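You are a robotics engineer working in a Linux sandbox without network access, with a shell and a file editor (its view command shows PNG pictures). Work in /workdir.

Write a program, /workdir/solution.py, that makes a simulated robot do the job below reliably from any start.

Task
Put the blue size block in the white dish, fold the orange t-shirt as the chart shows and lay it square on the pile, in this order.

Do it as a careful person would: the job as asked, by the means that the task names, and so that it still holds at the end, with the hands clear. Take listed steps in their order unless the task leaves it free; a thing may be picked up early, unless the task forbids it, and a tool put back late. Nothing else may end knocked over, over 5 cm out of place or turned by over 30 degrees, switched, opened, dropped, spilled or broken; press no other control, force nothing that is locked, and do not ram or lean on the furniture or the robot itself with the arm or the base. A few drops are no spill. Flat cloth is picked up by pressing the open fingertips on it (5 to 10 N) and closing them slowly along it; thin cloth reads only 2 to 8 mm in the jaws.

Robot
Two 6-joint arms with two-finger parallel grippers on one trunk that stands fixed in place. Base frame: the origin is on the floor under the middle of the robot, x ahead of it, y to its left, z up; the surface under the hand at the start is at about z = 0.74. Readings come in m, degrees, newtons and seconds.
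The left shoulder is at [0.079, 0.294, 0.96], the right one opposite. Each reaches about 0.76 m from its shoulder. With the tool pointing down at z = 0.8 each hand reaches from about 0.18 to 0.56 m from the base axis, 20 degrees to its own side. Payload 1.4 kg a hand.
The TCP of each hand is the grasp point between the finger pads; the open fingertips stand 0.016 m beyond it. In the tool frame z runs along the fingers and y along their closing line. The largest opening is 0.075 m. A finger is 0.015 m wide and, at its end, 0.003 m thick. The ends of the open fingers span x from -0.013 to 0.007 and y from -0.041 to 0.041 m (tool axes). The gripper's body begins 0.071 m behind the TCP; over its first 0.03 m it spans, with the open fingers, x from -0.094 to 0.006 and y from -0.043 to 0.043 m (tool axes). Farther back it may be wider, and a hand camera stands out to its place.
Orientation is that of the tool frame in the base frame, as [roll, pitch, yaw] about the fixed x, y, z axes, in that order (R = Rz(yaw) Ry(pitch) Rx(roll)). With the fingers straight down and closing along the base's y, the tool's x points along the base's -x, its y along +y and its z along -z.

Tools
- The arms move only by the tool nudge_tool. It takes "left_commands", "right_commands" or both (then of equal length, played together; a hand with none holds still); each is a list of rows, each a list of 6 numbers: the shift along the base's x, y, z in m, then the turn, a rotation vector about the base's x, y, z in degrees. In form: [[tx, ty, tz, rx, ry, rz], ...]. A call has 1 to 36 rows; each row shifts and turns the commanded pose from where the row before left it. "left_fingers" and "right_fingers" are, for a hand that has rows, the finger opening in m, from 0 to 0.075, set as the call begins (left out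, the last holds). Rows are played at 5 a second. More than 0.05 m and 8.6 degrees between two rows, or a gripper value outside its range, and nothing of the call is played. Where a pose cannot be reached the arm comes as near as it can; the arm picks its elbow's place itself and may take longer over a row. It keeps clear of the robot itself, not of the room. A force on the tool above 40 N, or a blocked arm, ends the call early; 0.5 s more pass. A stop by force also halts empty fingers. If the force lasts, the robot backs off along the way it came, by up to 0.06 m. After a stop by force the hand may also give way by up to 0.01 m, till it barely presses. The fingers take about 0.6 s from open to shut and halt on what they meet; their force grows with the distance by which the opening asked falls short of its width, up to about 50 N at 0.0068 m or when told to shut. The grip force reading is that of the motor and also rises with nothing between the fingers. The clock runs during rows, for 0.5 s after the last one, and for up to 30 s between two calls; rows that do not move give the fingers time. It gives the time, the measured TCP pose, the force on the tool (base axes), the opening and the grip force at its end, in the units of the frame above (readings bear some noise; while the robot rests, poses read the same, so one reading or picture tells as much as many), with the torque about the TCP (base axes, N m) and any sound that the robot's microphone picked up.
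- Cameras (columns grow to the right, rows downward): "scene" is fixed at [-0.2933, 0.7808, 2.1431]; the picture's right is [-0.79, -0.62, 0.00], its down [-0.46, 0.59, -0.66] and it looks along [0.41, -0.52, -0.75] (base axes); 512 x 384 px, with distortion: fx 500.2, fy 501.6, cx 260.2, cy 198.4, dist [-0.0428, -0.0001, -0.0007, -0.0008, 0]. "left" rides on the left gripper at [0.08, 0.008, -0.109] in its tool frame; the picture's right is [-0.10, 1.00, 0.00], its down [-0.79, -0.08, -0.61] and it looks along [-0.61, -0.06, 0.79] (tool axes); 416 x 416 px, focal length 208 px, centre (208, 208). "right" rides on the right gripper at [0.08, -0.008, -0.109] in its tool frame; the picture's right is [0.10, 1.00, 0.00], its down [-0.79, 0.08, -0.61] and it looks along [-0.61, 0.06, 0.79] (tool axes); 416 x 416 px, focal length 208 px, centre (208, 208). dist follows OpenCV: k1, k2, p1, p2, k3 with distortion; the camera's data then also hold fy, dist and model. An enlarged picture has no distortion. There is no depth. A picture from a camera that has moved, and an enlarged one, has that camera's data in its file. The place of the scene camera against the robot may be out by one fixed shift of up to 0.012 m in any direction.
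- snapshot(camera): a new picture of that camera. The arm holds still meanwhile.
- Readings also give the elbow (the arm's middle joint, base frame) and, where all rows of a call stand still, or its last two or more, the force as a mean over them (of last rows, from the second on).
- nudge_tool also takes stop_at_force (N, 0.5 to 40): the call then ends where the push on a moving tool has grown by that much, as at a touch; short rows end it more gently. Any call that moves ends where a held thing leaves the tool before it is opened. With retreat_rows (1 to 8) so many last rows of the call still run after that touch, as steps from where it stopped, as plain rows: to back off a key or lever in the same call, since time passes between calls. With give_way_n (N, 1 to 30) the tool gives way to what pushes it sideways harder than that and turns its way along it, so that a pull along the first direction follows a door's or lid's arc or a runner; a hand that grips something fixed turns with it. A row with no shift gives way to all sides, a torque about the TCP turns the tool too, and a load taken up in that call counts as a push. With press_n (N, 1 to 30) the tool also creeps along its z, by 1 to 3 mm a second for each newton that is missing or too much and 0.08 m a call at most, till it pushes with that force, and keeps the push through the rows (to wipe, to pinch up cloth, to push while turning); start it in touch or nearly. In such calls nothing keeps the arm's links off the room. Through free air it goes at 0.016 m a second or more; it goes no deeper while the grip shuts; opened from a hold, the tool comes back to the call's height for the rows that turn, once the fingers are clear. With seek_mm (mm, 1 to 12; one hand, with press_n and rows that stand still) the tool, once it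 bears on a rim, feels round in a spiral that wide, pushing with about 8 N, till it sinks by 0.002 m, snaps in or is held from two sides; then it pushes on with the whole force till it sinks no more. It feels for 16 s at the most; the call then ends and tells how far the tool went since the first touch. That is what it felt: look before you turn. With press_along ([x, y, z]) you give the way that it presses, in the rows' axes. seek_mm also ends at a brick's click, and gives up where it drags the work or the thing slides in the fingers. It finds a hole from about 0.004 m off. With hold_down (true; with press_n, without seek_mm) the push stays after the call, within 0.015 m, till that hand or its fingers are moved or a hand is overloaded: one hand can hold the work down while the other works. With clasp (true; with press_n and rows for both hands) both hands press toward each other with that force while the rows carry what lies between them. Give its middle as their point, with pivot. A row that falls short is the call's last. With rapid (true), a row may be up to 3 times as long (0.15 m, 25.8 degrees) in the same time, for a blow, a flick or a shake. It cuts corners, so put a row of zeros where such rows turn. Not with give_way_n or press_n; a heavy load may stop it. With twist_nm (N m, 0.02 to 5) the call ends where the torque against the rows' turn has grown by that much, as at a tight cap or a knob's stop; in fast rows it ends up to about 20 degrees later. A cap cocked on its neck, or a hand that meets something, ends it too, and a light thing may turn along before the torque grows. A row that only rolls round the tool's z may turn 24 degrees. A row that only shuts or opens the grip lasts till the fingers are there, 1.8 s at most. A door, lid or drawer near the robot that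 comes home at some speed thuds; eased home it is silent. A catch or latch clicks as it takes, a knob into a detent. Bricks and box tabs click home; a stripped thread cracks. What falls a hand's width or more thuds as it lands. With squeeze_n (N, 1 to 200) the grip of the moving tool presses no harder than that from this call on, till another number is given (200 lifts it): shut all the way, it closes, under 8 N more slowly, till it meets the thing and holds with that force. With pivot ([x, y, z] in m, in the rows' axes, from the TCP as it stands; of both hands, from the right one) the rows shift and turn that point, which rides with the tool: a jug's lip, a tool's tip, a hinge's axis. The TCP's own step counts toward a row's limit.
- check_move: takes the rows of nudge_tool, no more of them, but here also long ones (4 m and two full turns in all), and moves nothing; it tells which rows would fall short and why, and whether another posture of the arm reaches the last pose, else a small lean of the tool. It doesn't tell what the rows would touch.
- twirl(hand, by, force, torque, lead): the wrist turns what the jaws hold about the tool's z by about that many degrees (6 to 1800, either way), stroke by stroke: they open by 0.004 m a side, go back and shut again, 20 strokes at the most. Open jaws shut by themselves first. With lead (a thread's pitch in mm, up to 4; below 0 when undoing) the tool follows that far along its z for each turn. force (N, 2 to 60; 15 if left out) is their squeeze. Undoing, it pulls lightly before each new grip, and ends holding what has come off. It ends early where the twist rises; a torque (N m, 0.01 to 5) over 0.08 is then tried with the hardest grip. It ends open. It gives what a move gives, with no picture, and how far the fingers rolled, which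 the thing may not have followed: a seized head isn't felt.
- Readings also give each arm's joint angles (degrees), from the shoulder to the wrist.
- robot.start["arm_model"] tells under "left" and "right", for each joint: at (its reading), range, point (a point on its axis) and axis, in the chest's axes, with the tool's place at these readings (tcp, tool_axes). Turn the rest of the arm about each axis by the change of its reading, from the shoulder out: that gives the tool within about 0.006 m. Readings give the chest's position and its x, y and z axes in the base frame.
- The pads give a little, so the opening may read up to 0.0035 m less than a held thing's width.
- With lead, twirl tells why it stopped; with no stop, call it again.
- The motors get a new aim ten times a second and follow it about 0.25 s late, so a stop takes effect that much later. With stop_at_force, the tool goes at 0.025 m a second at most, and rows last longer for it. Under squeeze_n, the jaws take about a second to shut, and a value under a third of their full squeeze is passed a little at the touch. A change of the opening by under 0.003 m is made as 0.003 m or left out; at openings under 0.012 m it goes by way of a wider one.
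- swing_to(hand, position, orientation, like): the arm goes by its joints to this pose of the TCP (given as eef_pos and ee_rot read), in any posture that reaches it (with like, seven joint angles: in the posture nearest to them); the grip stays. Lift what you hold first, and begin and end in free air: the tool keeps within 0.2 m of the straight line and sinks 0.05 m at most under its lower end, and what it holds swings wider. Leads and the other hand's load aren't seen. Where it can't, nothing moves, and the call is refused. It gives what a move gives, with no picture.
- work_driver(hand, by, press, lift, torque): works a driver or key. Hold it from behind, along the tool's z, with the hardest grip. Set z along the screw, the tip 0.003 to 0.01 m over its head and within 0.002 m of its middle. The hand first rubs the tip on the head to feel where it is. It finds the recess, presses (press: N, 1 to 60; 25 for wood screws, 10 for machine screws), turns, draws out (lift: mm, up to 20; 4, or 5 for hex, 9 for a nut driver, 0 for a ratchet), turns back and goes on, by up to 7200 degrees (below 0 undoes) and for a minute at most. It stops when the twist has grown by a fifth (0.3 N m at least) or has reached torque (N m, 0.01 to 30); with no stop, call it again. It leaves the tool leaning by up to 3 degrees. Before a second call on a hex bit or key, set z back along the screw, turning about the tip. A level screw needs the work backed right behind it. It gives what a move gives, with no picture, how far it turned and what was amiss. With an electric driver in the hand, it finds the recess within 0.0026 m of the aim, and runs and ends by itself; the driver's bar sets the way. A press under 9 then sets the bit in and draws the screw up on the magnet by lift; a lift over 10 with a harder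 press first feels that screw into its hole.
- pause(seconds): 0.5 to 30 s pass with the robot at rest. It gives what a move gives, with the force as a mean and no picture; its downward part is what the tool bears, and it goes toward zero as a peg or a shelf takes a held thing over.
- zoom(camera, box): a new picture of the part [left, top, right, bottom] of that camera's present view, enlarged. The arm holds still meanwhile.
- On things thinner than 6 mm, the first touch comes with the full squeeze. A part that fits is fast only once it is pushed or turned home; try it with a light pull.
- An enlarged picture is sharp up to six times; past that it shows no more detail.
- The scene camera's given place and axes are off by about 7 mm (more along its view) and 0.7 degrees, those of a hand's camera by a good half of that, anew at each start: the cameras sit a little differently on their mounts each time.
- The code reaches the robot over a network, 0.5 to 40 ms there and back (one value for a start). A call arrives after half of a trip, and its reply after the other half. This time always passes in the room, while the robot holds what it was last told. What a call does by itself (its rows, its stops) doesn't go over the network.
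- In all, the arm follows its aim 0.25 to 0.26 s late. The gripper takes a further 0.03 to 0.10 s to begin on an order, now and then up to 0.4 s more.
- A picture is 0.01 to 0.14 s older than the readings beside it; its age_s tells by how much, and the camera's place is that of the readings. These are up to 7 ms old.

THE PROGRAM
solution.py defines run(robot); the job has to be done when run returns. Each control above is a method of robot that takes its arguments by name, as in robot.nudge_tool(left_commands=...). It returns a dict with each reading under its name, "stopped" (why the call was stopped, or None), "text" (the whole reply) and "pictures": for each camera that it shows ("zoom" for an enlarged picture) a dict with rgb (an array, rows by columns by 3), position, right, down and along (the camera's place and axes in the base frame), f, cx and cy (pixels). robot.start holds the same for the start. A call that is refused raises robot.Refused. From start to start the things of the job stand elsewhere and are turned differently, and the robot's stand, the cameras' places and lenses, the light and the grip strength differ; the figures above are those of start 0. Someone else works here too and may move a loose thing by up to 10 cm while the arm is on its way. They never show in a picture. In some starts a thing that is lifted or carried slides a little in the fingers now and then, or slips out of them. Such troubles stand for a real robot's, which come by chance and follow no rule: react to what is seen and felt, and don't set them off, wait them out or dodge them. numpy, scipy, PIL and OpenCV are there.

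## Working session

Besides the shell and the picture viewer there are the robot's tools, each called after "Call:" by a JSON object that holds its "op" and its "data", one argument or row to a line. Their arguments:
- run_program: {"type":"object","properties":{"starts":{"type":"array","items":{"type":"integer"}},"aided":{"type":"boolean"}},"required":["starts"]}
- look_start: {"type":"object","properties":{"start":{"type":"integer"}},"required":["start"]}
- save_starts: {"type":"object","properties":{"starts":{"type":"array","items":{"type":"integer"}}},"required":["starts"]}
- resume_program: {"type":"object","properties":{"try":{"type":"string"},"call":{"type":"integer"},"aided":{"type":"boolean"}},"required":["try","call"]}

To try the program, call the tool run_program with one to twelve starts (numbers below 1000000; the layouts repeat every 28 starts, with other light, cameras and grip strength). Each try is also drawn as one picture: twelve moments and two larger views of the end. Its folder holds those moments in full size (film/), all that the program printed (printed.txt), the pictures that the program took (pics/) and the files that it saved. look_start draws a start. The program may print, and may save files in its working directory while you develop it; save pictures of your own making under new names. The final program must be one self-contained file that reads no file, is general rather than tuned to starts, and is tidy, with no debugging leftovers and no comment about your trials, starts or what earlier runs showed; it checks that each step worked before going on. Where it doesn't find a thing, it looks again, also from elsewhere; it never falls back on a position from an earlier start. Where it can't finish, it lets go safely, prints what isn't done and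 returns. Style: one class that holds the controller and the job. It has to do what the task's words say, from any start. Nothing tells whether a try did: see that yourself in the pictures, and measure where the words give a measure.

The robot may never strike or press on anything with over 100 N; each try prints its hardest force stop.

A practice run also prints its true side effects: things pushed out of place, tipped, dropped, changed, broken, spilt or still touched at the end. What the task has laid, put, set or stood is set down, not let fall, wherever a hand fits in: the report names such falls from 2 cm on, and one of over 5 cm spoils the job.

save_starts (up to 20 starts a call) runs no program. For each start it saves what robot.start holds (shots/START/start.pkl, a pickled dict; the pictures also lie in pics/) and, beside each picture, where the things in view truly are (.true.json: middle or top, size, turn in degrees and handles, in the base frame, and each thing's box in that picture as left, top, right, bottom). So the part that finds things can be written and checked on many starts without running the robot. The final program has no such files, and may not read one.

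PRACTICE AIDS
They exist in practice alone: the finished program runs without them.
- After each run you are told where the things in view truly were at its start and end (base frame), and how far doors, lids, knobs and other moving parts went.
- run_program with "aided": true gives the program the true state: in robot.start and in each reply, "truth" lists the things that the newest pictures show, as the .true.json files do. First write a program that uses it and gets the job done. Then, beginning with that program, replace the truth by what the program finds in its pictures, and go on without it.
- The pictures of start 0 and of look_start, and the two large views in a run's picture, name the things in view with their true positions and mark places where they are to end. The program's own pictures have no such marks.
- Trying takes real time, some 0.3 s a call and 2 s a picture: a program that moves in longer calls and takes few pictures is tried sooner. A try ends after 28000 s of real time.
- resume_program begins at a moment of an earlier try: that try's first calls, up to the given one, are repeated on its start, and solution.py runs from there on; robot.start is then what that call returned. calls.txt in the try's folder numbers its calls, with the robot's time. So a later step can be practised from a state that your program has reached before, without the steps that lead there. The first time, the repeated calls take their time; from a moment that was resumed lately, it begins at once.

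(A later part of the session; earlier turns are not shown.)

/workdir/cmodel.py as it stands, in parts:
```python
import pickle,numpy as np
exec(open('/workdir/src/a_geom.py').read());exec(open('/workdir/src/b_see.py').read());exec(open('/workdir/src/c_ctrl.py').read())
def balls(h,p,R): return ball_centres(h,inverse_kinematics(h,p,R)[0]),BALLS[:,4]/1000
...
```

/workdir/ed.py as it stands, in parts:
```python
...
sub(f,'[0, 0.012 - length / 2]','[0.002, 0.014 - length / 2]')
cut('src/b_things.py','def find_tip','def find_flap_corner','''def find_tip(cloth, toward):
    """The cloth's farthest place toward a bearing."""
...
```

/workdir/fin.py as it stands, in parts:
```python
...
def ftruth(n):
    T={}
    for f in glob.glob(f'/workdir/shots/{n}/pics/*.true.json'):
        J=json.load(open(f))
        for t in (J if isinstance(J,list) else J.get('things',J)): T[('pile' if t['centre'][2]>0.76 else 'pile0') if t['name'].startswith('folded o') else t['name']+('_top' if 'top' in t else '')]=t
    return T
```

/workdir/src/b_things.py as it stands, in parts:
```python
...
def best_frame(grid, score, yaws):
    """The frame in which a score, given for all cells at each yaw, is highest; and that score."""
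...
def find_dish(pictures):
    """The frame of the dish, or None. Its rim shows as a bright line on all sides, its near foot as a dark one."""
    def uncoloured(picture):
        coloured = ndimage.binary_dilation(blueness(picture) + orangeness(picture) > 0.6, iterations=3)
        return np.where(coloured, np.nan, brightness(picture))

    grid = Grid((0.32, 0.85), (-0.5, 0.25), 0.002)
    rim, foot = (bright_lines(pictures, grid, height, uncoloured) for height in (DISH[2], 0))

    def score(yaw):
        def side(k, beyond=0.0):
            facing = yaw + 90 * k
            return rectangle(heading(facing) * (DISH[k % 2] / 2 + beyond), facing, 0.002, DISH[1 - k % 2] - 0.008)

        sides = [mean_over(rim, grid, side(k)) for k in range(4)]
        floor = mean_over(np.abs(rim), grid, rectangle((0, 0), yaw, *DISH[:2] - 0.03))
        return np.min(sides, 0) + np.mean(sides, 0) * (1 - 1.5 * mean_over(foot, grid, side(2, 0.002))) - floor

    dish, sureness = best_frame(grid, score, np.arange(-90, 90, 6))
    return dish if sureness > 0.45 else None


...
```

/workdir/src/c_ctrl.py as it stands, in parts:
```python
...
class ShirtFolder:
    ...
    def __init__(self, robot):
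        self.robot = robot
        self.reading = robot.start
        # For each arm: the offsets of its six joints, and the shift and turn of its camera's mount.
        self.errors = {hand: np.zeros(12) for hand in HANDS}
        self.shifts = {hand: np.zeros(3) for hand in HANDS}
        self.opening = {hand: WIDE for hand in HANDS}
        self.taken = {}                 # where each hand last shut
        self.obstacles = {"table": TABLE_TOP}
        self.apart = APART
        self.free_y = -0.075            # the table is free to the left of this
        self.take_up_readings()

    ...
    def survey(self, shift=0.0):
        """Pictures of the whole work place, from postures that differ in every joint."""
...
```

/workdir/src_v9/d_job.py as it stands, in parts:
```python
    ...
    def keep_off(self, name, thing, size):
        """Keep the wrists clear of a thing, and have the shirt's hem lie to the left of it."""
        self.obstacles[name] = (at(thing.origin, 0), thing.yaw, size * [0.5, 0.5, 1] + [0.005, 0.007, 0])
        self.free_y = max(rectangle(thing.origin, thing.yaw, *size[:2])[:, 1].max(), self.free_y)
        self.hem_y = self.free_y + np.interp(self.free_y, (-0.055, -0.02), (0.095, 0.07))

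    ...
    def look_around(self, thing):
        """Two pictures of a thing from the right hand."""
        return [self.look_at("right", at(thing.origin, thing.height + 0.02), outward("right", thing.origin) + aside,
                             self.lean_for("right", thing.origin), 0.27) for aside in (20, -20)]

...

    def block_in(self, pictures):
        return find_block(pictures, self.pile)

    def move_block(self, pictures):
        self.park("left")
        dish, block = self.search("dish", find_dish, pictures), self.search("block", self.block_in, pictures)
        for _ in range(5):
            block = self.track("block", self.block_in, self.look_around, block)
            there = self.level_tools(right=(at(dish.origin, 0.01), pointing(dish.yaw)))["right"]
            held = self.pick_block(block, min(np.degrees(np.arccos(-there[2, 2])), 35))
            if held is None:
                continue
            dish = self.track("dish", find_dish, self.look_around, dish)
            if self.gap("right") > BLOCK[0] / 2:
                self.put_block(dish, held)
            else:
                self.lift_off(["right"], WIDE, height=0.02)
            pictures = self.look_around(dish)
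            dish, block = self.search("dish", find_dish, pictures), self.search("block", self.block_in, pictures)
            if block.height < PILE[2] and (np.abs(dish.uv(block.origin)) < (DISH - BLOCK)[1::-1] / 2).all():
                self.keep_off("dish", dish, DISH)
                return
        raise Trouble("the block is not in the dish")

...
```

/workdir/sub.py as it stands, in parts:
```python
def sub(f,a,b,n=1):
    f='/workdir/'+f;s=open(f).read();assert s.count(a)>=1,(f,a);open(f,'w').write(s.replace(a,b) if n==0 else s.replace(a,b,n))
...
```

```bash
cd /workdir && cat dry.py fake.py dev/common.py lg.sh sm.sh sub.py
```

```text
import sys,os,time,re;sys.path.insert(0,'/workdir')
from fake import *
import lib
os.chdir('/tmp');S.Dev.scene=S.Com.tell=lambda s:None;S.Dev.snap=lambda s,h:None;S.Com.zoom=lambda *a:None
G=S.WORK_PLACE;tp=S.ShirtFolder.true_pose
S.ShirtFolder.true_pose=lambda s,h:(np.maximum(tp(s,h)[0],[-9,-9,0.745]),tp(s,h)[1])
for st in map(int,sys.argv[1:]):
    f=F(st);T=lib.survey([d for d in lib.SURVEYS if d.endswith(f'start{st}')][0])[1];d=S.Exp(f);t=time.time()
    fr=lambda k,o:S.Frame(T[k]['centre'][:2],S.wrap(T[k]['yaw']+o,180));edge=max(0.157,float(np.round((T['pile']['centre'][0]-0.21)/0.05)*0.05+0.02))
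    S.Dev.calibrate=lambda s,P:True;S.Dev.corrected=lambda s,p:p;S.find_table_edge=lambda P:edge;S.find_pile=lambda P:fr('pile',90);S.find_dish=lambda *a:fr('white dish',90)
    S.find_block=lambda *a:fr('white dish',90) if any('put' in l for l in d.lines) else S.Frame(fr('blue size block',90).origin,fr('blue size block',90).yaw,0.041)
    S.find_cuff=lambda c:S.Frame(np.array(T['orange t-shirt']['own_corners'][3][:2])+[-0.03,-0.04],-20)
    S.Dev.gap=lambda s,h:0.06 if d.tag in('pick','put','block') else 0.003 if d.tag=='H1' else 0.004
    f.boxes=[(S.at(fr(k,90).origin,0),fr(k,90).yaw,z*[.5,.5,1]) for k,z in(('pile',S.PILE),('white dish',S.DISH))]+[S.TABLE_TOP]
    off=np.array(eval(os.environ.get('OFS','0.015,-0.025')));tso=S.ShirtFolder.turn_side_over
    def cloth(*a):
        if not hasattr(d,'shirt'): return G.fill(S.rectangle((0.38,d.hem_y+0.29+0.03*(sum(l=='DRAW' for l in d.lines)<2)),90,0.42,0.05))
        if d.tag in('laid','flat','spread','smooth','w1'): return G.fill(S.Frame((min(0.49,edge+0.29),d.hem_y-0.04),88).place(S.PATTERN))
        if d.tag in('one','pre'): return G.fill(off+d.shirt.place(np.clip(S.PATTERN,[-0.1,0],[0.225,1])))
        if d.tag.startswith('strip'): return G.fill(S.rectangle(d.shirt.place([0,0.24]),d.shirt.yaw,0.48,0.19))
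        return G.fill(S.rectangle(d.shirt.place([0,0.122]),d.shirt.yaw,0.245,0.2))
    S.find_cloth=S.orange_cells=cloth;S.Exp.check_pile=lambda s:s.look_at_pile();S.Exp.collar_of=lambda s,F,e:e
    S.find_flap_corner=lambda P,g:g
    d.go();d.save();print(st,round(time.time()-t),round(f.t),'edge',edge,'hem',round(d.hem_y,3))
    for l in d.lines:
        m=re.search(r'CL n\d+ (-?\d+)/(-?\d+)/(-?\d+)/(-?\d+)',l)
        if os.environ.get('V') and re.search(os.environ['V'],l) or 'OFF' in l or m and (min(map(int,m.groups()))<6 or int(m[1])<16 or int(m[4])<10): print(re.sub(r' e\[.*?\] gap\S*|rt\d+ ','',l))
"""dry run of solution.py against a kinematic dummy"""
import pickle,sys,numpy as np,json,os
from scipy.spatial.transform import Rotation as Rot
import types
S=types.ModuleType('<run_path>');exec(compile(open('/workdir/solution.py').read(),'solution.py','exec'),S.__dict__)
def truth(st): return [t for c in('scene','left','right') for t in json.load(open(f'/workdir/shots/{st}/pics/000_{c}.true.json'))['things']]
class F:
    class Refused(Exception): pass
    def __init__(s,st):
        s.start=pickle.load(open(f'/workdir/shots/{st}/start.pkl','rb'));s.t=0;s.cl=[];s.start['truth']=truth(st)
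        s.r=dict(s.start,text='',stopped=None);s.P={h:(np.array(s.r[h+'_eef_pos']),Rot.from_euler('xyz',s.r[h+'_ee_rot'],degrees=True)) for h in S.HANDS}
    def nudge_tool(s,**k):
        s.r=dict(s.r);n=max(len(k.get(h+'_commands',[])) for h in S.HANDS);assert n<=36;c=b=j=o=9
        for i in range(n):
          for h in S.HANDS:
            p,R=s.P[h];r=k[h+'_commands'][i]
            assert np.linalg.norm(r[:3])<=0.05 and np.linalg.norm(r[3:])<=8.6,r
            s.P[h]=p+r[:3],Rot.from_rotvec(r[3:],degrees=True)*R
          Q={h:S.inverse_kinematics(h,s.P[h][0],s.P[h][1].as_matrix()) for h in S.HANDS};B=[S.ball_centres(h,Q[h][0]) for h in S.HANDS]
          c=min(c,(np.linalg.norm(B[0][:,None]-B[1],axis=-1)-S.RADII-S.RADII[:,None]).min())
          b=min(b,*[(S.box_distance(x,*box)-S.RADII)[:17].min() for x in B for box in S.TRUNK])
          o=min(o,*[(S.box_distance(x,*box)-S.RADII)[4:17].min() for x in B for box in s.boxes])
          j=min(j,*[min(Q[h][1].min(),0.17*(Q[h][0]-S.JOINT_RANGE[:,0]).min(),0.17*(S.JOINT_RANGE[:,1]-Q[h][0]).min()) for h in S.HANDS])
        for h in S.HANDS:
            p,R=s.P[h];s.r[h+'_eef_pos']=p.tolist();s.r[h+'_ee_rot']=R.as_euler('xyz',degrees=True).tolist()
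            q=np.degrees(Q[h][0]);s.r[h+'_joint angles']=[q[0],q[1],0,*q[2:]]
            if h+'_fingers' in k: s.r[h+'_finger_gap']=max(k[h+'_fingers'],0.003)
        s.cl.append((n,round(c*1000),round(b*1000),round(j*1000)))
        s.t+=n*.2+.5;s.r['time']=s.t;s.r['text']=f'CL n{n} {c*1000:.0f}/{b*1000:.0f}/{j*1000:.0f}/{o*1000:.0f}';return s.r
    def snapshot(s,camera): return s.r
def tagged(name,tag):
    def f(s,*a,**k):
        old=s.tag;s.tag=tag(s,*a) if callable(tag) else tag
        try: return getattr(super(Com,s),name)(*a,**k)
        finally: s.tag=old;s.mark()
    return f
class Com(Dev):
    take_stock=tagged('take_stock','survey');move_block=tagged('move_block','block');pick_block=tagged('pick_block','pick');put_block=tagged('put_block','put')
    sleeve_spot=tagged('sleeve_spot','S1');hem_spot=tagged('hem_spot','tip');shake_out=tagged('shake_out','shake');open_flap=tagged('open_flap','H1')
    lay_out=tagged('lay_out','lay_out');spread=tagged('spread','spread');smooth=tagged('smooth','smooth')
    fold_near_side=tagged('fold_near_side','flat');fold_far_side=tagged('fold_far_side','one')
    fold_in_half=tagged('fold_in_half','strip');stack=tagged('stack','packet');corner_spot=tagged('corner_spot',lambda s,h,*a:s.tag+h[0].upper())
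    def look_at_pile(s):
        old=s.tag;s.tag='pile' if old=='packet' else 'done'
        P=super().look_at_pile();s.scene();s.tag=old;return P
    def overview(s,x,y):
        c=super().overview(x,y);s.tell();s.say('AREA',s.tag,round(area(c),3));return c
    def tell(s):
        if 'orange t-shirt' in s.robot.truth: s.say('   ',s.tag,'truth',s.corners().round(3).tolist(),s.robot.truth['orange t-shirt'].get('lies_open'),s.robot.truth['orange t-shirt']['top_z'])
    def pinch(s,spots,*a):
        r=super().pinch(spots,*a);s.say('PINCH',s.tag,np.array(a),*[f"{h[0]} {s.gap(h)*1000:.1f}{s.angles(h)} F{np.linalg.norm(s.reading[h+'_wrist_force']):.0f}" for h in spots]);return r
    def take_side(s,*a):
        r=super().take_side(*a);s.say('TIPS',s.tag,s.shirt.origin,round(s.shirt.yaw,1),*r[0].values());return r
    def turn_side_over(s,side,lands,tools):
        s.say('LANDS',*[np.array(v) for v in lands.values()]);super().turn_side_over(side,lands,tools)
    def take_end(s,*a):
        r=super().take_end(*a);s.say('END',s.shirt.origin,round(s.shirt.yaw,1),round(r[0],3),np.array(list(r[1].values())));return r
    def collar_of(s,F,e):
        old=s.tag;s.tag='collar';v=super().collar_of(F,e);s.scene();s.tag=old
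        s.say('COLLAR',np.array([e,v]),'truth',round(F.uv(s.corners()[4])[1]+0.011,3) if 'orange t-shirt' in s.robot.truth else None);return v
    def play(s,poses,fingers):
        r=super().play(poses,fingers)
        if r: s.say('STOP',s.tag,r[:110])
        return r
    def zoom(s,point,size=0.12):
        p=s.robot.snapshot(camera='scene')['pictures']['scene'];c=project(p,point);r=size*p['f']/np.linalg.norm(np.array(p['position'])-point)
        c=np.clip(c,[r*4/3,r],[511-r*4/3,383-r]);box=[int(c[0]-r*4/3),int(c[1]-r),int(c[0]+r*4/3),int(c[1]+r)]
        s.keep(dict(s.robot.zoom(camera='scene',box=box)['pictures']['zoom'],hand='zoom'))
    def number(s):
        t=s.robot.start.get('truth') or [];c=[x['centre'] for x in t if x['name']=='blue size block']
        return {(284,-52):0,(288,-155):1,(420,-168):2,(323,-114):3,(293,-258):4,(279,-148):5,(356,-117):6,(348,-192):7,(314,-212):8,(365,-237):9,(336,-214):10,(427,-51):18}.get((round(c[0][0]*1000),round(c[0][1]*1000)) if c else 0,-1)
#!/bin/sh
# lg.sh run_start regex [hand]
case "$3" in l) F='s/\| r \[[^]]*\] e\[[^]]*\] gap\S*  y\S* l\S* t\S*//';; r) F='s/\| l \[[^]]*\] e\[[^]]*\] gap\S*  y\S* l\S* t\S*//';; *) F='';; esac
echo "== $1"; grep -E "$2" /workdir/runs/$1/log.txt | sed -E "s/ t[0-9.]+ rt[0-9]+//; $F; s/ +/ /g; s/\b0\././g" | cut -c1-${W:-200}
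#!/bin/sh
# sm.sh RUN [starts]: one line a start
r=$1;shift;for s in ${*:-$(ls -d runs/${r}_start*/ | sed 's/.*start//; s,/,,' | sort -n)}; do echo -n "$s: "; grep -E "^(PINCH|AREA sm|COLLAR|STOP|DRAW)" runs/${r}_start$s/log.txt | sed -E 's/PINCH (\w+) \[[^]]*\]/\1/; s/ y-?[0-9]+ l-?[0-9]+ t-?[0-9]+ F[0-9]+//g; s/AREA \w* 0/A/; s/shake/sh/; s/strip/st/; s/packet/pk/; s/ ([lr]) / /g; s/COLLAR//; s/ truth//; s/0\./\./g; s/(STOP.{40}).*/\1/' | tr '\n' ',' ; echo; done
def sub(f,a,b,n=1):
    f='/workdir/'+f;s=open(f).read();assert s.count(a)>=1,(f,a);open(f,'w').write(s.replace(a,b) if n==0 else s.replace(a,b,n))
def cut(f,a,b,new):
    """replace from marker a up to (not including) marker b (None: the end)"""
    f='/workdir/'+f;s=open(f).read();i=s.index(a);j=len(s) if b is None else s.index(b,i+1);open(f,'w').write(s[:i]+new+s[j:])
```

```bash
cd /workdir && python3 - <<'EOF'
from sub import *
sub('src/b_things.py','''    """The frame of the dish, or None. Its rim shows as a bright line on all sides, its near foot as a dark one."""''',
'''    """The likeliest frame of the dish, and how sure that is. Its rim shows as a bright line, its near foot as a dark one."""''')
sub('src/b_things.py','''    dish, sureness = best_frame(grid, score, np.arange(-90, 90, 6))
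    return dish if sureness > 0.45 else None
''','''    return best_frame(grid, score, np.arange(-90, 90, 6))
''')
sub('src/d_job.py','''    def block_in(self, pictures):''','''    def dish_in(self, pictures):
        """The frame of the dish, or None; a doubtful sighting is looked at from near by."""
        dish, sureness = find_dish(pictures)
        if 0.15 < sureness < 0.8:
            dish, sureness = find_dish(self.look_around(dish))
        return dish if sureness > 0.6 else None

    def block_in(self, pictures):''')
sub('src/d_job.py','"dish", find_dish,','"dish", self.dish_in,',0)
sub('src/d_job.py','''        """Keep the wrists clear of a thing, and have the shirt's hem lie to the left of it."""''',
'''        """Keep the wrists clear of a thing; the shirt's hem is to lie as close to its left as the hands allow."""''')
sub('src/d_job.py','''        self.hem_y = self.free_y + np.interp(self.free_y, (-0.055, -0.02), (0.095, 0.07))''',
'''        self.hem_y = np.interp(self.free_y, (-0.24, -0.075, -0.055, -0.02, 0.2), (-0.07, 0.02, 0.04, 0.05, 0.27))''')
sub('src/c_ctrl.py','''self.free_y = -0.075            #''','''self.free_y = -np.inf           #''')
sub('dry.py',"T=lib.survey([d for d in lib.SURVEYS if d.endswith(f'start{st}')][0])[1];","T=(lib.survey([d for d in lib.SURVEYS if d.endswith(f'start{st}')][0])[1] if st<20 else fin.ftruth(st));T.setdefault('white dish',dict(centre=T['white dish_top']['top'],yaw=T['white dish_top']['yaw']));")
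sub('dry.py',"import lib","import lib,fin")
sub('dry.py',"S.find_dish=lambda *a:fr('white dish',90)","S.find_dish=lambda *a:(fr('white dish',90),1)")
EOF
./mk.sh e22 && python3 dry.py 25 9 2>&1 | cut -c1-220
```

```text
25 16 240 edge 0.27 hem -0.07
9 16 242 edge 0.22 hem -0.014
#33 t71.7 lay_out | l [0.299 0.626 1.14 ]  y24 l32 t13 | r [0.28  0.081 1.14 ]  y59 l38 t-7  CL n30 187/129/-10/115
```

```bash
cd /workdir && sed -i 's/edge=max(0.157,float(np.round((T\[.pile.\]\[.centre.\]\[0\]-0.21)/edge=max(0.157,float(np.round((T["pile"]["centre"][0]-0.215)/' dry.py && V='^#.* (shake|tip|lay_out|H1|spread|wipe|flat|one|strip|packet)' python3 dry.py 25 2>&1 | sed -E 's/ +/ /g; s/\b0\././g' | cut -c1-170
```

```text
25 12 242 edge .22 hem -.07
#22 t41.0 shake | l [.32 .4 1.01] y-0 l3 t1 | r [ .25 -.28 .985] y30 l-0 t0 CL n8 470/125/12/182
#24 t45.8 shake | l [.323 .078 .745] y-20 l-0 t-0 | r [ .25 -.28 .985] y30 l-0 t0 CL n10 186/59/21/61
#25 t46.9 shake | l [.323 .078 .745] y-20 l-0 t-0 | r [ .25 -.28 .985] y30 l-0 t0 CL n3 218/59/21/66
#26 t48.4 shake | l [.323 .078 .875] y-0 l-0 t-0 | r [ .25 -.28 .985] y30 l-0 t0 CL n5 215/59/21/93
#27 t54.9 shake | l [ .38 -.17 1.335] y15 l68 t-83 | r [ .25 -.28 .985] y30 l-0 t0 CL n30 94/125/11/247
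#28 t60.2 shake | l [.38 .49 .925] y-0 l-0 t0 | r [ .25 -.28 .985] y30 l-0 t0 CL n24 102/125/11/253
#29 t62.3 tip | l [.38 .49 .925] y-0 l-0 t0 | r [.326 .029 .905] y72 l18 t0 CL n8 246/111/35/238
#30 t64.0 tip | l [.38 .49 .925] y-0 l-0 t0 | r [.32 .034 .905] y32 l18 t0 CL n6 238/117/37/238
#31 t67.3 shake | l [.38 .49 .925] y-0 l-0 t0 | r [.355 .049 .745] y87 l-0 t0 CL n14 233/118/32/61
#32 t68.4 shake | l [.38 .49 .925] y-0 l-0 t0 | r [.355 .049 .745] y87 l-0 t0 CL n3 247/128/37/66
#33 t71.5 lay_out | l [.299 .57 1.14 ] y17 l27 t17 | r [.28 .025 1.14 ] y49 l33 t3 CL n13 224/130/12/110
#34 t73.6 lay_out | l [.246 .675 1.075] y16 l14 t17 | r [.227 .135 1.075] y52 l29 t6 CL n8 173/173/12/393
#35 t77.1 lay_out | l [.729 .386 .76 ] y-25 l39 t24 | r [ .367 -.015 .76 ] y50 l-0 t0 CL n15 173/113/12/58
#36 t78.6 lay_out | l [.729 .386 .88 ] y-26 l43 t26 | r [ .367 -.015 .76 ] y50 l-0 t0 CL n5 176/132/12/58
#38 t82.8 H1 | l [.365 .3 .87 ] y-0 l-0 t0 | r [ .367 -.015 .76 ] y50 l-0 t0 CL n5 141/132/12/88
#39 t85.7 H1 | l [.374 .284 .745] y-42 l-0 t0 | r [ .367 -.015 .76 ] y50 l-0 t0 CL n12 90/128/70/61
#40 t87.2 H1 | l [.374 .284 .745] y-42 l-0 t0 | r [ .367 -.015 .76 ] y50 l-0 t0 CL n5 90/128/70/70
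#41 t88.3 H1 | l [.374 .284 .745] y-42 l-0 t0 | r [ .367 -.015 .76 ] y50 l-0 t0 CL n3 92/128/70/70
#42 t92.8 H1 | l [ .624 -.048 .754] y-40 l42 t0 | r [ .343 -.057 .755] y51 l7 t-4 CL n20 20/92/12/40
#43 t94.5 H1 | l [ .622 -.078 .874] y-42 l50 t-0 | r [ .342 -.087 .875] y51 l9 t-5 CL n6 24/88/12/29
#47 t105.5 wipe | l [.47 .161 .745] y-19 l0 t0 | r [ .493 -.02 .745] y33 l20 t0 CL n16 26/124/12/61
#48 t107.6 wipe | l [.47 .161 .745] y-19 l0 t0 | r [ .493 -.02 .745] y33 l20 t0 CL n8 26/204/57/51
#49 t110.3 wipe | l [.47 .161 .745] y-19 l0 t0 | r [ .539 -.141 .78 ] y33 l20 t0 CL n11 43/204/59/51
#50 t113.0 wipe | l [.47 .161 .745] y-19 l0 t0 | r [ .403 -.026 .745] y39 l20 t0 CL n11 75/122/59/51
#51 t114.5 wipe | l [.47 .161 .745] y-19 l0 t0 | r [ .403 -.026 .745] y39 l20 t0 CL n5 79/122/59/51
#52 t117.4 wipe | l [.47 .161 .745] y-19 l0 t0 | r [ .299 -.133 .78 ] y39 l20 t0 CL n12 95/18/59/51
#53 t118.7 wipe | l [.47 .161 .813] y-19 l0 t0 | r [ .299 -.133 .87 ] y39 l20 t0 CL n4 216/18/47/51
#57 t125.5 flat | l [.299 .081 1.03 ] y0 l6 t-6 | r [ .25 -.28 .985] y30 l-0 t0 CL n6 223/125/12/272
#58 t127.2 flat | l [.489 .131 1.03 ] y1 l20 t-6 | r [ .25 -.28 .985] y30 l-0 t0 CL n6 236/125/12/272
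#59 t128.7 flat | l [.389 .271 1.03 ] y0 l9 t-3 | r [ .25 -.28 .985] y30 l-0 t0 CL n5 343/125/12/272
#60 t133.2 flat | l [.261 .237 .745] y-92 l0 t0 | r [ .335 -.09 .745] y88 l-0 t0 CL n20 108/27/12/61
#61 t134.3 flat | l [.261 .237 .745] y-92 l0 t0 | r [ .335 -.09 .745] y88 l-0 t0 CL n3 108/27/86/66
#62 t136.4 flat | l [.204 .273 .754] y-92 l0 t-42 | r [ .302 -.053 .754] y88 l-0 t0 CL n8 89/10/77/33
#63 t139.7 flat | l [.458 .264 .754] y-93 l2 t-24 | r [ .407 -.053 .754] y88 l-0 t0 CL n14 93/11/12/53
#64 t141.2 flat | l [.458 .264 .844] y-93 l1 t-16 | r [ .432 -.053 .844] y88 l-0 t0 CL n5 111/178/12/60
#65 t145.3 wipe | l [.454 .173 .745] y-18 l-0 t0 | r [.528 .008 .745] y33 l35 t0 CL n18 26/188/11/38
#66 t147.4 wipe | l [.454 .173 .745] y-18 l-0 t0 | r [.528 .008 .745] y33 l35 t0 CL n8 26/188/76/47
#67 t150.3 wipe | l [.454 .173 .745] y-18 l-0 t0 | r [ .632 -.098 .78 ] y33 l35 t0 CL n12 44/188/34/47
#68 t151.6 wipe | l [.454 .173 .813] y-18 l-0 t0 | r [ .632 -.098 .87 ] y33 l35 t0 CL n4 150/188/16/51
#69 t154.1 one | l [.284 .123 1.03 ] y0 l6 t-5 | r [ .25 -.28 .985] y30 l-0 t0 CL n10 156/125/12/163
#70 t155.8 one | l [.474 .173 1.03 ] y0 l17 t-5 | r [ .25 -.28 .985] y30 l-0 t0 CL n6 275/125/12/272
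#71 t157.3 one | l [.374 .313 1.03 ] y0 l9 t-1 | r [ .25 -.28 .985] y30 l-0 t0 CL n5 376/125/12/272
#72 t161.2 one | l [.673 .239 .745] y-6 l30 t0 | r [ .615 -.082 .745] y21 l26 t0 CL n17 195/132/12/49
#73 t162.3 one | l [.673 .239 .745] y-6 l30 t0 | r [ .615 -.082 .745] y21 l26 t0 CL n3 195/304/12/54
#74 t164.0 one | l [.539 .24 .754] y-6 l30 t0 | r [ .517 -.068 .754] y21 l26 t0 CL n6 176/205/16/70
#75 t165.5 one | l [.539 .24 .844] y-6 l30 t0 | r [ .492 -.068 .844] y21 l26 t0 CL n5 176/180/95/70
#76 t167.8 strip | l [.278 .099 1.03 ] y0 l6 t-5 | r [ .25 -.28 .985] y30 l-0 t0 CL n9 186/125/12/187
#77 t169.5 strip | l [.468 .149 1.03 ] y1 l17 t-6 | r [ .25 -.28 .985] y30 l-0 t0 CL n6 252/125/12/272
#78 t171.0 strip | l [.368 .289 1.03 ] y0 l9 t-0 | r [ .25 -.28 .985] y30 l-0 t0 CL n5 352/125/12/272
#79 t173.3 stripL | l [ .481 -.046 .891] y-20 l25 t0 | r [ .25 -.28 .985] y30 l-0 t0 CL n9 154/125/12/221
#80 t175.8 strip | l [ .53 -.077 .745] y-9 l32 t3 | r [ .25 -.28 .985] y30 l-0 t0 CL n10 138/125/12/45
#81 t176.9 strip | l [ .53 -.077 .745] y-9 l32 t3 | r [ .25 -.28 .985] y30 l-0 t0 CL n3 155/125/12/48
#82 t178.6 strip | l [ .53 -.077 .756] y-13 l52 t-46 | r [ .25 -.28 .985] y30 l-0 t0 CL n6 172/125/21/24
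#83 t180.5 stripR | l [ .53 -.077 .756] y-13 l52 t-46 | r [ .409 -.051 .894] y40 l9 t0 CL n7 33/127/37/24
#84 t183.4 strip | l [ .53 -.077 .756] y-16 l52 t-47 | r [ .384 -.077 .745] y2 l19 t5 CL n12 24/74/82/22
#85 t184.5 strip | l [ .53 -.077 .756] y-16 l52 t-47 | r [ .384 -.077 .745] y2 l18 t5 CL n3 24/74/114/24
#86 t187.4 strip | l [ .531 -.181 .965] y-19 l49 t-35 | r [ .381 -.179 .965] y2 l19 t20 CL n12 24/75/12/55
#87 t190.7 strip | l [.533 .103 .768] y-14 l40 t-30 | r [.383 .104 .768] y2 l19 t19 CL n14 24/75/14/58
#88 t192.4 strip | l [.533 .153 .858] y-14 l40 t-30 | r [.383 .154 .858] y2 l19 t19 CL n6 24/75/48/58
#93 t202.5 packet | l [.277 .016 1.03 ] y0 l6 t-8 | r [ .25 -.28 .985] y30 l-0 t0 CL n9 160/125/12/272
#94 t204.2 packet | l [.467 .066 1.03 ] y0 l21 t-9 | r [ .25 -.28 .985] y30 l-0 t0 CL n6 170/125/12/272
#95 t205.7 packet | l [.367 .206 1.03 ] y0 l8 t-4 | r [ .25 -.28 .985] y30 l-0 t0 CL n5 276/125/12/272
#96 t207.8 packetL | l [ .479 -.05 .891] y-20 l25 t0 | r [ .25 -.28 .985] y30 l-0 t0 CL n8 151/125/12/221
#97 t210.3 packet | l [ .533 -.087 .745] y-20 l34 t8 | r [ .25 -.28 .985] y30 l-0 t0 CL n10 129/125/12/41
#98 t211.4 packet | l [ .533 -.087 .745] y-20 l34 t8 | r [ .25 -.28 .985] y30 l-0 t0 CL n3 148/125/12/44
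#99 t213.1 packet | l [ .533 -.087 .756] y-24 l56 t-38 | r [ .25 -.28 .985] y30 l-0 t0 CL n6 165/125/21/12
#100 t215.0 packetR | l [ .533 -.087 .756] y-24 l56 t-38 | r [ .408 -.053 .894] y40 l9 t0 CL n7 24/127/37/12
#101 t217.9 packet | l [ .533 -.087 .756] y-25 l56 t-38 | r [ .376 -.083 .745] y1 l17 t9 CL n12 24/69/86/12
#102 t219.0 packet | l [ .533 -.087 .756] y-25 l56 t-38 | r [ .376 -.083 .745] y1 l16 t9 CL n3 24/70/111/12
#103 t221.7 packet | l [ .535 -.096 1.03 ] y-22 l48 t-23 | r [ .373 -.094 1.03 ] y1 l17 t24 CL n11 24/70/12/36
#104 t226.0 packet | l [ .608 -.255 1.03 ] y57 l24 t-87 | r [ .622 -.417 1.03 ] y62 l37 t-28 CL n19 32/239/11/212
#105 t230.5 packet | l [ .354 -.278 .802] y57 l-11 t-24 | r [ .368 -.439 .802] y83 l24 t-0 CL n20 89/93/11/83
#106 t231.4 packet | l [ .351 -.278 .815] y56 l-11 t-24 | r [ .365 -.439 .815] y82 l23 t-0 CL n2 89/93/12/83
#107 t232.9 packet | l [ .311 -.281 .905] y54 l-14 t-25 | r [ .325 -.443 .905] y79 l21 t-1 CL n5 78/74/12/95
```

```bash
cd /workdir && cat sk2.py; python3 sk2.py 2>&1 | tail -60
```

```text
from lib import *
exec(open('t7.py').read().split('ims=[]')[1].split('for a in')[0])
rows=[];names=[]
for d in sorted(sum((glob.glob(f'runs/{r}_start*') for r in sys.argv[1:]),[])):
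    A=load(d[5:]);ST=pickle.load(open(d+'/states.pkl','rb'))
    D=[p for p in A if p['tag']=='done' and p['hand']=='right'][-3:]
    if not D: continue
    ns=[n for n in sorted(ST) if ST[n]['state']['tag']=='packet' and all(v==0 for v in ST[n]['state']['opening'].values())]
    st=ST[ns[0]]['state'];F=Frame(*st['shirt'][1:]);t=ST[ns[0]]['truth']['orange t-shirt']
    g={h:F.uv(st['taken'][h][0]) for h in HANDS};N0=F.uv(t['neck']);m0=F.uv(t['centre'])
    T=ST[max(ST)]['truth'];e=T['orange t-shirt'];pe=Frame(*st['pile'][1:])
    mid,N=pe.uv(e['centre']),pe.uv(e['neck'])
    L=[l for l in open(d+'/log.txt') if l.startswith('PINCH packet')];gl=[float(l.split('] ')[1].split()[1]) for l in L if '] l' in l][-1];gr=[float(l.split('] ')[1].split()[1]) for l in L if '] r' in l][-1]
    G=FG(pe,(-.15,.15),(-.16,.17),0.001);o=plan_view(D[:1]+D[2:],G,0.066)
    uv=pe.uv(G.places);inner=(np.abs(uv)<[0.075,0.095]).all(-1);b=plan_view(D[:1]+D[2:],G,0.066,brightness)
    w=inner&(o<0.4)&(b>np.median(b[inner]));w=largest_patch(ndimage.binary_closing(w,iterations=4))&w;q=uv[w];c=q.mean(0)
    low=q[q[:,1]<c[1]+0.1];ev=np.linalg.eigh(np.cov(q.T))[1][:,1];ang=wrap(bearing(ev),180)
    sil=largest_patch(layers(D,G,0.055,orangeness).min(0).filled(0)>0.5);u,v=uv[ndimage.binary_fill_holes(sil)].T
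    l,r=extent(u,v,[-0.085,-0.04,0.04,0.085]);vv=extent(v,u,[-0.07,0,0.07])
    rows.append([*g['left']*1000,*g['right']*1000,(g['left'][1]-g['right'][1])*1000,N0[0]*1000,gl,gr,mid[0]*1000,N[0]*1000,c[0]*1000,ang,*l*1000,*r*1000,*vv[0]*1000,pe.yaw,F.yaw-90,pe.origin[0]*1000]);names.append(d[5:].replace('start',''))
    print(names[-1].ljust(8),' '.join(f'{v:4.0f}' for v in rows[-1]))
R=np.array(rows);cols='ul vl ur vr dv N0 gl gr mid N bar ang l0 l1 l2 l3 r0 r1 r2 r3 e0 e1 e2 pyaw yaw px'.split()
print(' '*8,' '.join(f'{v:>4}' for v in cols));print('mean    ',' '.join(f'{v:4.0f}' for v in R.mean(0)));print('std     ',' '.join(f'{v:4.1f}' for v in R.std(0)))
C=np.corrcoef(R.T)
for k in 'mid N bar ang'.split(): print(k.ljust(8),' '.join(f'{v*100:4.0f}' for v in C[cols.index(k)]))
pickle.dump((R,cols,names),open('sk2.pkl','wb'))
/workdir/sk2.py:23: RuntimeWarning: Mean of empty slice.
  print(' '*8,' '.join(f'{v:>4}' for v in cols));print('mean    ',' '.join(f'{v:4.0f}' for v in R.mean(0)));print('std     ',' '.join(f'{v:4.1f}' for v in R.std(0)))
numpy/_core/_methods.py:144: RuntimeWarning: invalid value encountered in scalar divide
  ret = ret.dtype.type(ret / rcount)
           ul   vl   ur   vr   dv   N0   gl   gr  mid    N  bar  ang   l0   l1   l2   l3   r0   r1   r2   r3   e0   e1   e2 pyaw  yaw   px
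Traceback (most recent call last):
  File "/workdir/sk2.py", line 23, in <module>
    print(' '*8,' '.join(f'{v:>4}' for v in cols));print('mean    ',' '.join(f'{v:4.0f}' for v in R.mean(0)));print('std     ',' '.join(f'{v:4.1f}' for v in R.std(0)))
                                                                                                  ~~~~~~^^^
TypeError: 'numpy.float64' object is not iterable
```

```bash
cd /workdir && python3 m2.py 044; python3 m2.py 039
```

```text
start140 mid [-3, -6] N [-1, 125] out [-7, -16] [-9, -22] [-25, -7] [-4, -19] top 820 len 0.248 l4/7.3 r8/5.9
start141 mid [4, -14] N [13, 116] out [-24, 2] [13, -15] [-17, -22] [-3, -6] top 826 len 0.255 l5/5.2 r8/6.8
start143 mid [3, -12] N [-2, 116] out [-13, -9] [-7, -15] [-41, 1] [0, -18] top 825 len 0.251 l4/6.7 r9/6.7
start144 not done
start145 mid [5, -2] N [-4, 127] out [-10, -17] [8, -27] [-11, -3] [0, -5] top 820 len 0.254 l8/6.9 r8/6.7
start147 mid [-3, -6] N [-4, 123] out [-6, -7] [-5, -9] [0, -9] [-8, -4] top 820 len 0.254 l5/7.4 r6/7.0
start149 mid [4, -5] N [16, 126] out [-15, -14] [-17, -13] [-41, -1] [1, -13] top 827 len 0.247 l4/3.8 l5/4.3 r6/6.5
start151 mid [-8, -15] N [6, 114] out [0, -3] [-8, -8] [-10, -22] [4, -40] top 822 len 0.26 l6/6.6 r6/6.6
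start153 mid [-4, -9] N [-5, 124] out [-16, -27] [-7, -16] [-29, -1] [-9, -12] top 828 len 0.244 l7/8.6 r8/6.4
start155 mid [7, -2] N [13, 125] out [-12, -21] [-9, -20] [-27, -3] [7, -11] top 819 len 0.243 l6/7.0 r6/6.9
start157 mid [-5, -5] N [-1, 126] out [-7, -7] [-10, -22] [-14, 2] [-16, -7] top 818 len 0.251 l6/6.4 r6/6.6
start158 mid [11, -8] N [43, 127] out [-11, -22] [-3, -21] [-49, 9] [7, -8] top 829 len 0.251 l5/6.6 r10/6.3
start102 mid [2, 0] N [-12, 131] out [-13, -13] [0, -24] [-5, 4] [2, 5] top 824 len 0.258 l5/6.5 r10/6.1
start112 mid [4, 1] N [11, 128] out [-14, -19] [-2, -16] [-36, 12] [11, -13] top 819 len 0.252 l3/6.2 r9/6.6
start118 mid [-3, -5] N [5, 125] out [-9, -22] [-4, -20] [-20, 4] [-9, -8] top 820 len 0.25 l4/7.8 r6/6.9
start119 mid [-6, -4] N [4, 123] out [-8, -15] [-15, -16] [-2, -7] [-1, -11] top 823 len 0.249 l5/7.4 r7/5.8
start121 mid [-2, -14] N [-1, 120] out [-8, -5] [-9, -3] [-16, -7] [1, -25] top 816 len 0.246 l5/8.3 r6/6.4
start122 mid [-4, 6] N [-7, 129] out [-14, -20] [-12, -24] [-7, 11] [-5, 6] top 822 len 0.252 l6/7.4 r4/6.3
start124 mid [-2, 0] N [13, 127] out [-7, -23] [-6, -19] [-23, 7] [4, -20] top 821 len 0.248 l6/6.8 r7/6.8
start126 mid [-4, -17] N [8, 120] out [-13, 0] [-5, -6] [-12, -13] [-5, -16] top 822 len 0.249 l7/6.5 r7/6.5
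start127 mid [8, -29] N [29, 107] out [-12, -1] [-2, 25] [-22, -16] [12, -40] top 818 len 0.25 l5/7.4 r6/7.4
start128 mid [-12, -11] N [-14, 120] out [3, -21] [-21, -14] [-9, -10] [-10, -16] top 823 len 0.245 l8/7.8 r7/8.2
start129 mid [-6, -9] N [3, 123] out [-8, -13] [-9, -11] [9, -29] [-12, -19] top 818 len 0.247 l5/7.0 r6/6.6
start131 mid [0, -1] N [0, 119] out [-18, -16] [0, -23] [-9, -10] [-8, -4] top 820 len 0.248 l7/6.5 r8/7.2
```

```bash
cd /workdir && for s in 140 141 143 145 147 149 151 153 155 157 158; do echo -n "$s: "; grep -E "truth \[" runs/044_start$s/log.txt | awk '{printf "%s %s, ", $1, $NF}'; echo; done; cat st.py
```

```text
140: laid 0.772, smooth 0.782, smooth 0.765, flat 0.765, one 0.768, strip 0.781, collar 0.36, pile 0.27, packet 0.784, done 0.27, end 0.82, 
141: laid 0.776, smooth 0.779, smooth 0.766, flat 0.766, one 0.769, strip 0.778, collar 0.37, pile 0.28, packet 0.782, done 0.29, end 0.826, 
143: laid 0.777, smooth 0.776, smooth 0.765, flat 0.765, one 0.767, strip 0.785, collar 0.35, pile 0.25, packet 0.784, done 0.26, end 0.825, 
145: laid 0.773, smooth 0.768, smooth 0.768, flat 0.768, one 0.768, strip 0.788, collar 0.37, pile 0.27, packet 0.779, done 0.29, end 0.82, 
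147: laid 0.784, smooth 0.763, smooth 0.763, flat 0.763, one 0.774, strip 0.782, collar 0.37, pile 0.28, packet 0.785, done 0.29, end 0.82, 
149: laid 0.785, smooth 0.784, smooth 0.768, flat 0.768, one 0.768, strip 0.794, collar 0.34, pile 0.25, packet 0.787, done 0.28, end 0.827, 
151: laid 0.786, smooth 0.777, smooth 0.768, flat 0.768, one 0.765, strip 0.784, collar 0.38, pile 0.29, packet 0.78, done 0.29, end 0.822, 
153: laid 0.775, smooth 0.776, smooth 0.763, flat 0.763, one 0.771, strip 0.785, collar 0.36, pile 0.27, packet 0.786, done 0.26, end 0.828, 
155: laid 0.775, smooth 0.78, smooth 0.769, flat 0.769, one 0.774, strip 0.786, collar 0.37, pile 0.26, packet 0.779, done 0.28, end 0.819, 
157: laid 0.779, smooth 0.768, smooth 0.765, flat 0.765, one 0.776, strip 0.781, collar 0.35, pile 0.26, packet 0.784, done 0.27, end 0.818, 
158: laid 0.775, smooth 0.779, smooth 0.766, flat 0.766, one 0.772, strip 0.781, collar 0.35, pile 0.27, packet 0.787, done 0.28, end 0.829, 
"""st.py out run_start:tag ... height map of the packet by plane sweep"""
from lib import *
ims=[]
def heights(P,g,hs):
    def tex(p):
        a=np.log(p['rgb'].astype(np.float32)[...,0]+10);return a
    C=[]
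    for h in hs:
        L=layers(P,g,h,tex);ok=~L.mask;a=L.filled(0);a=ndimage.gaussian_filter(a,(0,.6,.6))-ndimage.gaussian_filter(a,(0,2.5,2.5));a=np.tanh(a/0.03)*ndimage.binary_erosion(ok,np.ones((1,11,11)))
        s=0;w=0;B=lambda x:ndimage.gaussian_filter(x,4.5)
        for i in range(len(P)):
            for j in range(i):
                m=(a[i]!=0)&(a[j]!=0);k=B(m*1.);s=s+k*B(a[i]*a[j])/np.sqrt(B(a[i]**2*m)*B(a[j]**2*m)+1e-6);w=w+k
        C.append(s/(w+0.3))
    C=np.array(C);return hs[C.argmax(0)],C.max(0)
for a in sys.argv[2:]:
    d,tag=a.split(':');P=[p for p in load(d) if p['tag']==tag and p['hand']=='right'][-3:];T=P[-1]['truth'];c=T['pile']['centre']
    g=Grid((c[0]-.15,c[0]+.15),(c[1]-.14,c[1]+.14),0.001);H,Q=heights(P,g,np.arange(0.036,0.1,0.002))
    im=cv2.applyColorMap(((H-0.036)/0.064*255).astype(np.uint8),cv2.COLORMAP_TURBO);im[Q<0.3]=0;poly(im,g,rectangle(c,T['pile']['yaw'],0.215,0.244))
    m=g.fill(rectangle(c,T['pile']['yaw'],0.17,0.2))&(Q>0.3);label(im,f"{d[9:]} {(np.percentile(H[m],[10,50,90,98])*1000+740).round().astype(int)}");ims.append(im)
mont(ims,4,sys.argv[1])
```

```bash
cd /workdir && python3 st.py v/a.png $(for s in 140 141 143 145 147 149 151 153 155 157 158; do echo 044_start$s:done; done) 039_start121:done
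```

```text
(no output)
```

View /workdir/v/a.png

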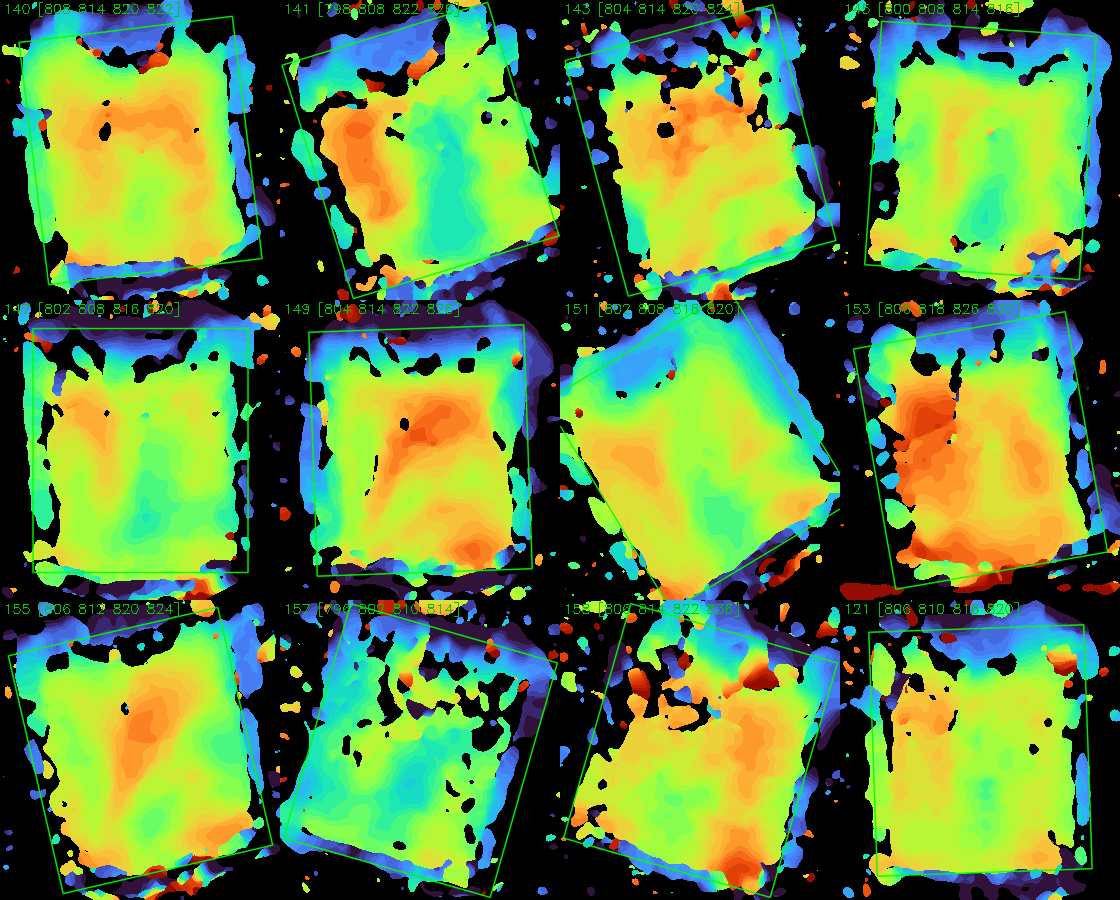

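```bash
cd /workdir && python3 sk2.py 044 039 034 2>&1 | tail -45
```

```text
034_101    85   15  -82   18   -2   16    7    7    6   10   -0   -4 -104 -100 -101  -95  108  112  123  126 -113 -117 -112  -17   -6  363
034_84     88   12  -86   22  -10   18    4    6    5   14   11   -0  -98  -97  -97  -96  109  110  107  108 -112 -119 -114    6   -6  317
034_85     85   15  -79   16   -1   23    7    6  -11  -20   -6    8 -106 -106 -109 -110   99   96   93   89 -115 -120 -111   17   -3  317
034_86     79   15  -71   15    0   20    7    6   -1    5   -6   -2 -105 -100  -95  -89   98   97   98   96 -121 -129 -129   -7   -4  452
034_87     83   15  -79   20   -5   27    7    6   -7   -4   -4    1 -103 -104 -102 -100   93   95  101  104 -116 -120 -119   15   -1  350
034_88     76   13  -72   18   -5   30    6    7    1    6   -8   -3  -95  -96  -97  -92   94   96  104  107 -122 -131 -128   13   -4  320
034_89     79   16  -74   23   -7   31    6    6   -6  -16  -17    2 -102 -100 -100  -96   99   93   92   88 -116 -121 -114   -4   -2  309
034_90     78   15  -72   19   -4   38    6    6  -12  -25  -28   -1 -102 -100 -100  -98   85   91   91   78 -120 -119 -116   -2   -7  387
034_92     83   13  -77   23  -10   38    7    6    7    4    1   -2 -105  -99  -96  -86  111  111  113  114 -110 -120 -122  -10   -5  347
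034_95     88   11  -82   27  -17   41    6    6   -5  -10  -10    2 -108 -109 -116 -117  103  101  103  103 -121 -121 -115   31    0  375
034_97     89   12  -88   28  -16    6    5    7    7   22   17   -3 -100 -102 -106 -107  113  110  111  114 -112 -120 -110   10   -2  305
039_102    84   19  -90   12    7   21    6    6    0  -15   -4   10 -102  -66  -99 -105  109  107  106  106 -116 -117 -113  -16  -17  456
039_112    85   11  -85   31  -21   33    6    7    4    8    8    2  -99  -99 -109 -106  109  107  107  107 -114 -120 -114    6   -4  316
039_118    77   19  -78   17    2    9    8    7   -4    4   -6   -1 -103 -103 -102 -100  101   95   95   95 -114 -121 -116   -2  -10  389
039_119    83   15  -83   20   -5   11    7    6   -8    1   -2   -1 -105 -105 -111 -108   96   97  105  107 -117 -121 -115   -0   -4  378
039_121    81   13  -79   21   -8   36    8    6   -4   -5  -10   -1 -103 -103 -105  -98  104  102  106  103 -127 -132 -127    1    0  399
039_122    78   15  -72   14    2   15    7    6   -9  -12   -8    0  -99 -100 -106 -107   98   97   98   99 -113 -116 -113  -13   -1  365
039_124    84   14  -83   18   -4   13    7    7   -4    8    0   -2 -107 -105 -103  -99  108  100  106  105 -111 -119 -114   -4   -5  306
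039_126    83   19  -81   19   -0   11    6    6   -5    8    1   -1 -105 -105 -106  -98  106  103  107  107 -126 -131 -125   13   -2  347
039_127    79   18  -76   17    1   11    7    7    7   26    8   -9  -99  -96  -97  -91  111  114  112  102 -136 -147 -147   12   -5  376
039_128    80   16  -68   12    4   28    8    8  -11  -13  -10    1 -108 -103 -104 -100   88   90   92   94 -117 -125 -114    8   -4  359
039_129    84   13  -75   22   -9   36    7    7   -5    3  -10   -4 -104 -102 -114 -112   98   94   93   92 -120 -123 -118  -16   -7  361
039_131    79   17  -83   17    0    8    6    7   -2   -6    5    6 -102 -104 -108 -105  108  106   98   97 -113 -120 -112   11   -8  398
044_140    83   15  -85   18   -2   23    7    6   -5   -6    2    6  -99 -104 -106 -102  106   99   99  102 -115 -118 -113    6  -10  315
044_141    88   11  -90   26  -16    8    5    7    2   12   16    4  -95  -98 -109  -94  121  114  114  112 -126 -131 -120   18   -4  319
044_143    84   13  -80   25  -12   29    7    7   -1   -5    1    6  -97  -90  -93  -87  108   99  101  104 -120 -124 -114   15   -1  354
044_145    89   19  -83   13    6   28    7    7    1   -7    6    3 -101  -95 -100 -101  119  111  109  108 -114 -119 -115   -3   -2  311
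044_147    84   20  -80   18    1   20    7    7   -6   -5   -4   -0 -101 -101 -107 -106  107  101  100  100 -123 -124 -117    1   -4  381
044_149    75    6  -79   32  -26   25    4    6    3   13    9    2  -99 -103 -102  -96  101  101  108  107 -111 -119 -114    1    2  395
044_151    90   15  -89   30  -16   17    7    7   -6    5   -3    5 -116 -115 -114 -109  108  106  107  103 -130 -124 -115   30   -2  377
044_153    84   18  -80   15    2   23    9    6   -7   -9   -4    1  -99  -95  -97  -92  103   96   99   97 -112 -120 -113    9   -8  305
044_155    80   17  -80   16    1   19    7    7    2    2   11    5 -101  -97 -101  -99  107  106  108  112 -114 -119 -113   11   -5  377
044_157    81   14  -71   21   -7   26    6    7   -4    2   -5    0 -104  -99 -100  -98   96   93   94   92 -118 -121 -114  -15   -5  364
044_158    83    6  -89   18  -11   12    7    6    9   39   17   -5 -104  -98  -95  -85  115  113  109  108 -114 -122 -113  -17   -5  455
           ul   vl   ur   vr   dv   N0   gl   gr  mid    N  bar  ang   l0   l1   l2   l3   r0   r1   r2   r3   e0   e1   e2 pyaw  yaw   px
mean       83   15  -80   20   -6   22    7    7   -2    1   -1    1 -102 -100 -103 -100  104  102  103  103 -118 -123 -117    3   -4  360
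std       3.8  3.2  5.8  5.3  7.7  9.7  0.9  0.5  5.5 13.0  9.6  4.0  4.1  7.4  5.8  7.6  7.9  7.1  7.4  8.9  5.9  6.0  7.0 12.6  3.5 42.0
mid        16  -38  -41   26  -34  -23  -46   14  100   78   76  -31   35   30   40   47   69   82   77   72   10  -17  -21  -15   -3    6
N          12  -46  -35   29  -39  -49  -36   18   78  100   75  -57   12   -9   18   38   52   62   63   58  -10  -36  -30   -8   10   11
bar        35  -34  -64   23  -30  -57  -45    9   76   75  100   -3   31    9    9   21   78   78   67   70   16   -7    4   11    5  -10
ang        19   16  -32    1    6    8  -11  -29  -31  -57   -3  100   -3   21  -22  -33    8  -11  -24  -13   21   45   55   30  -18   -6
```

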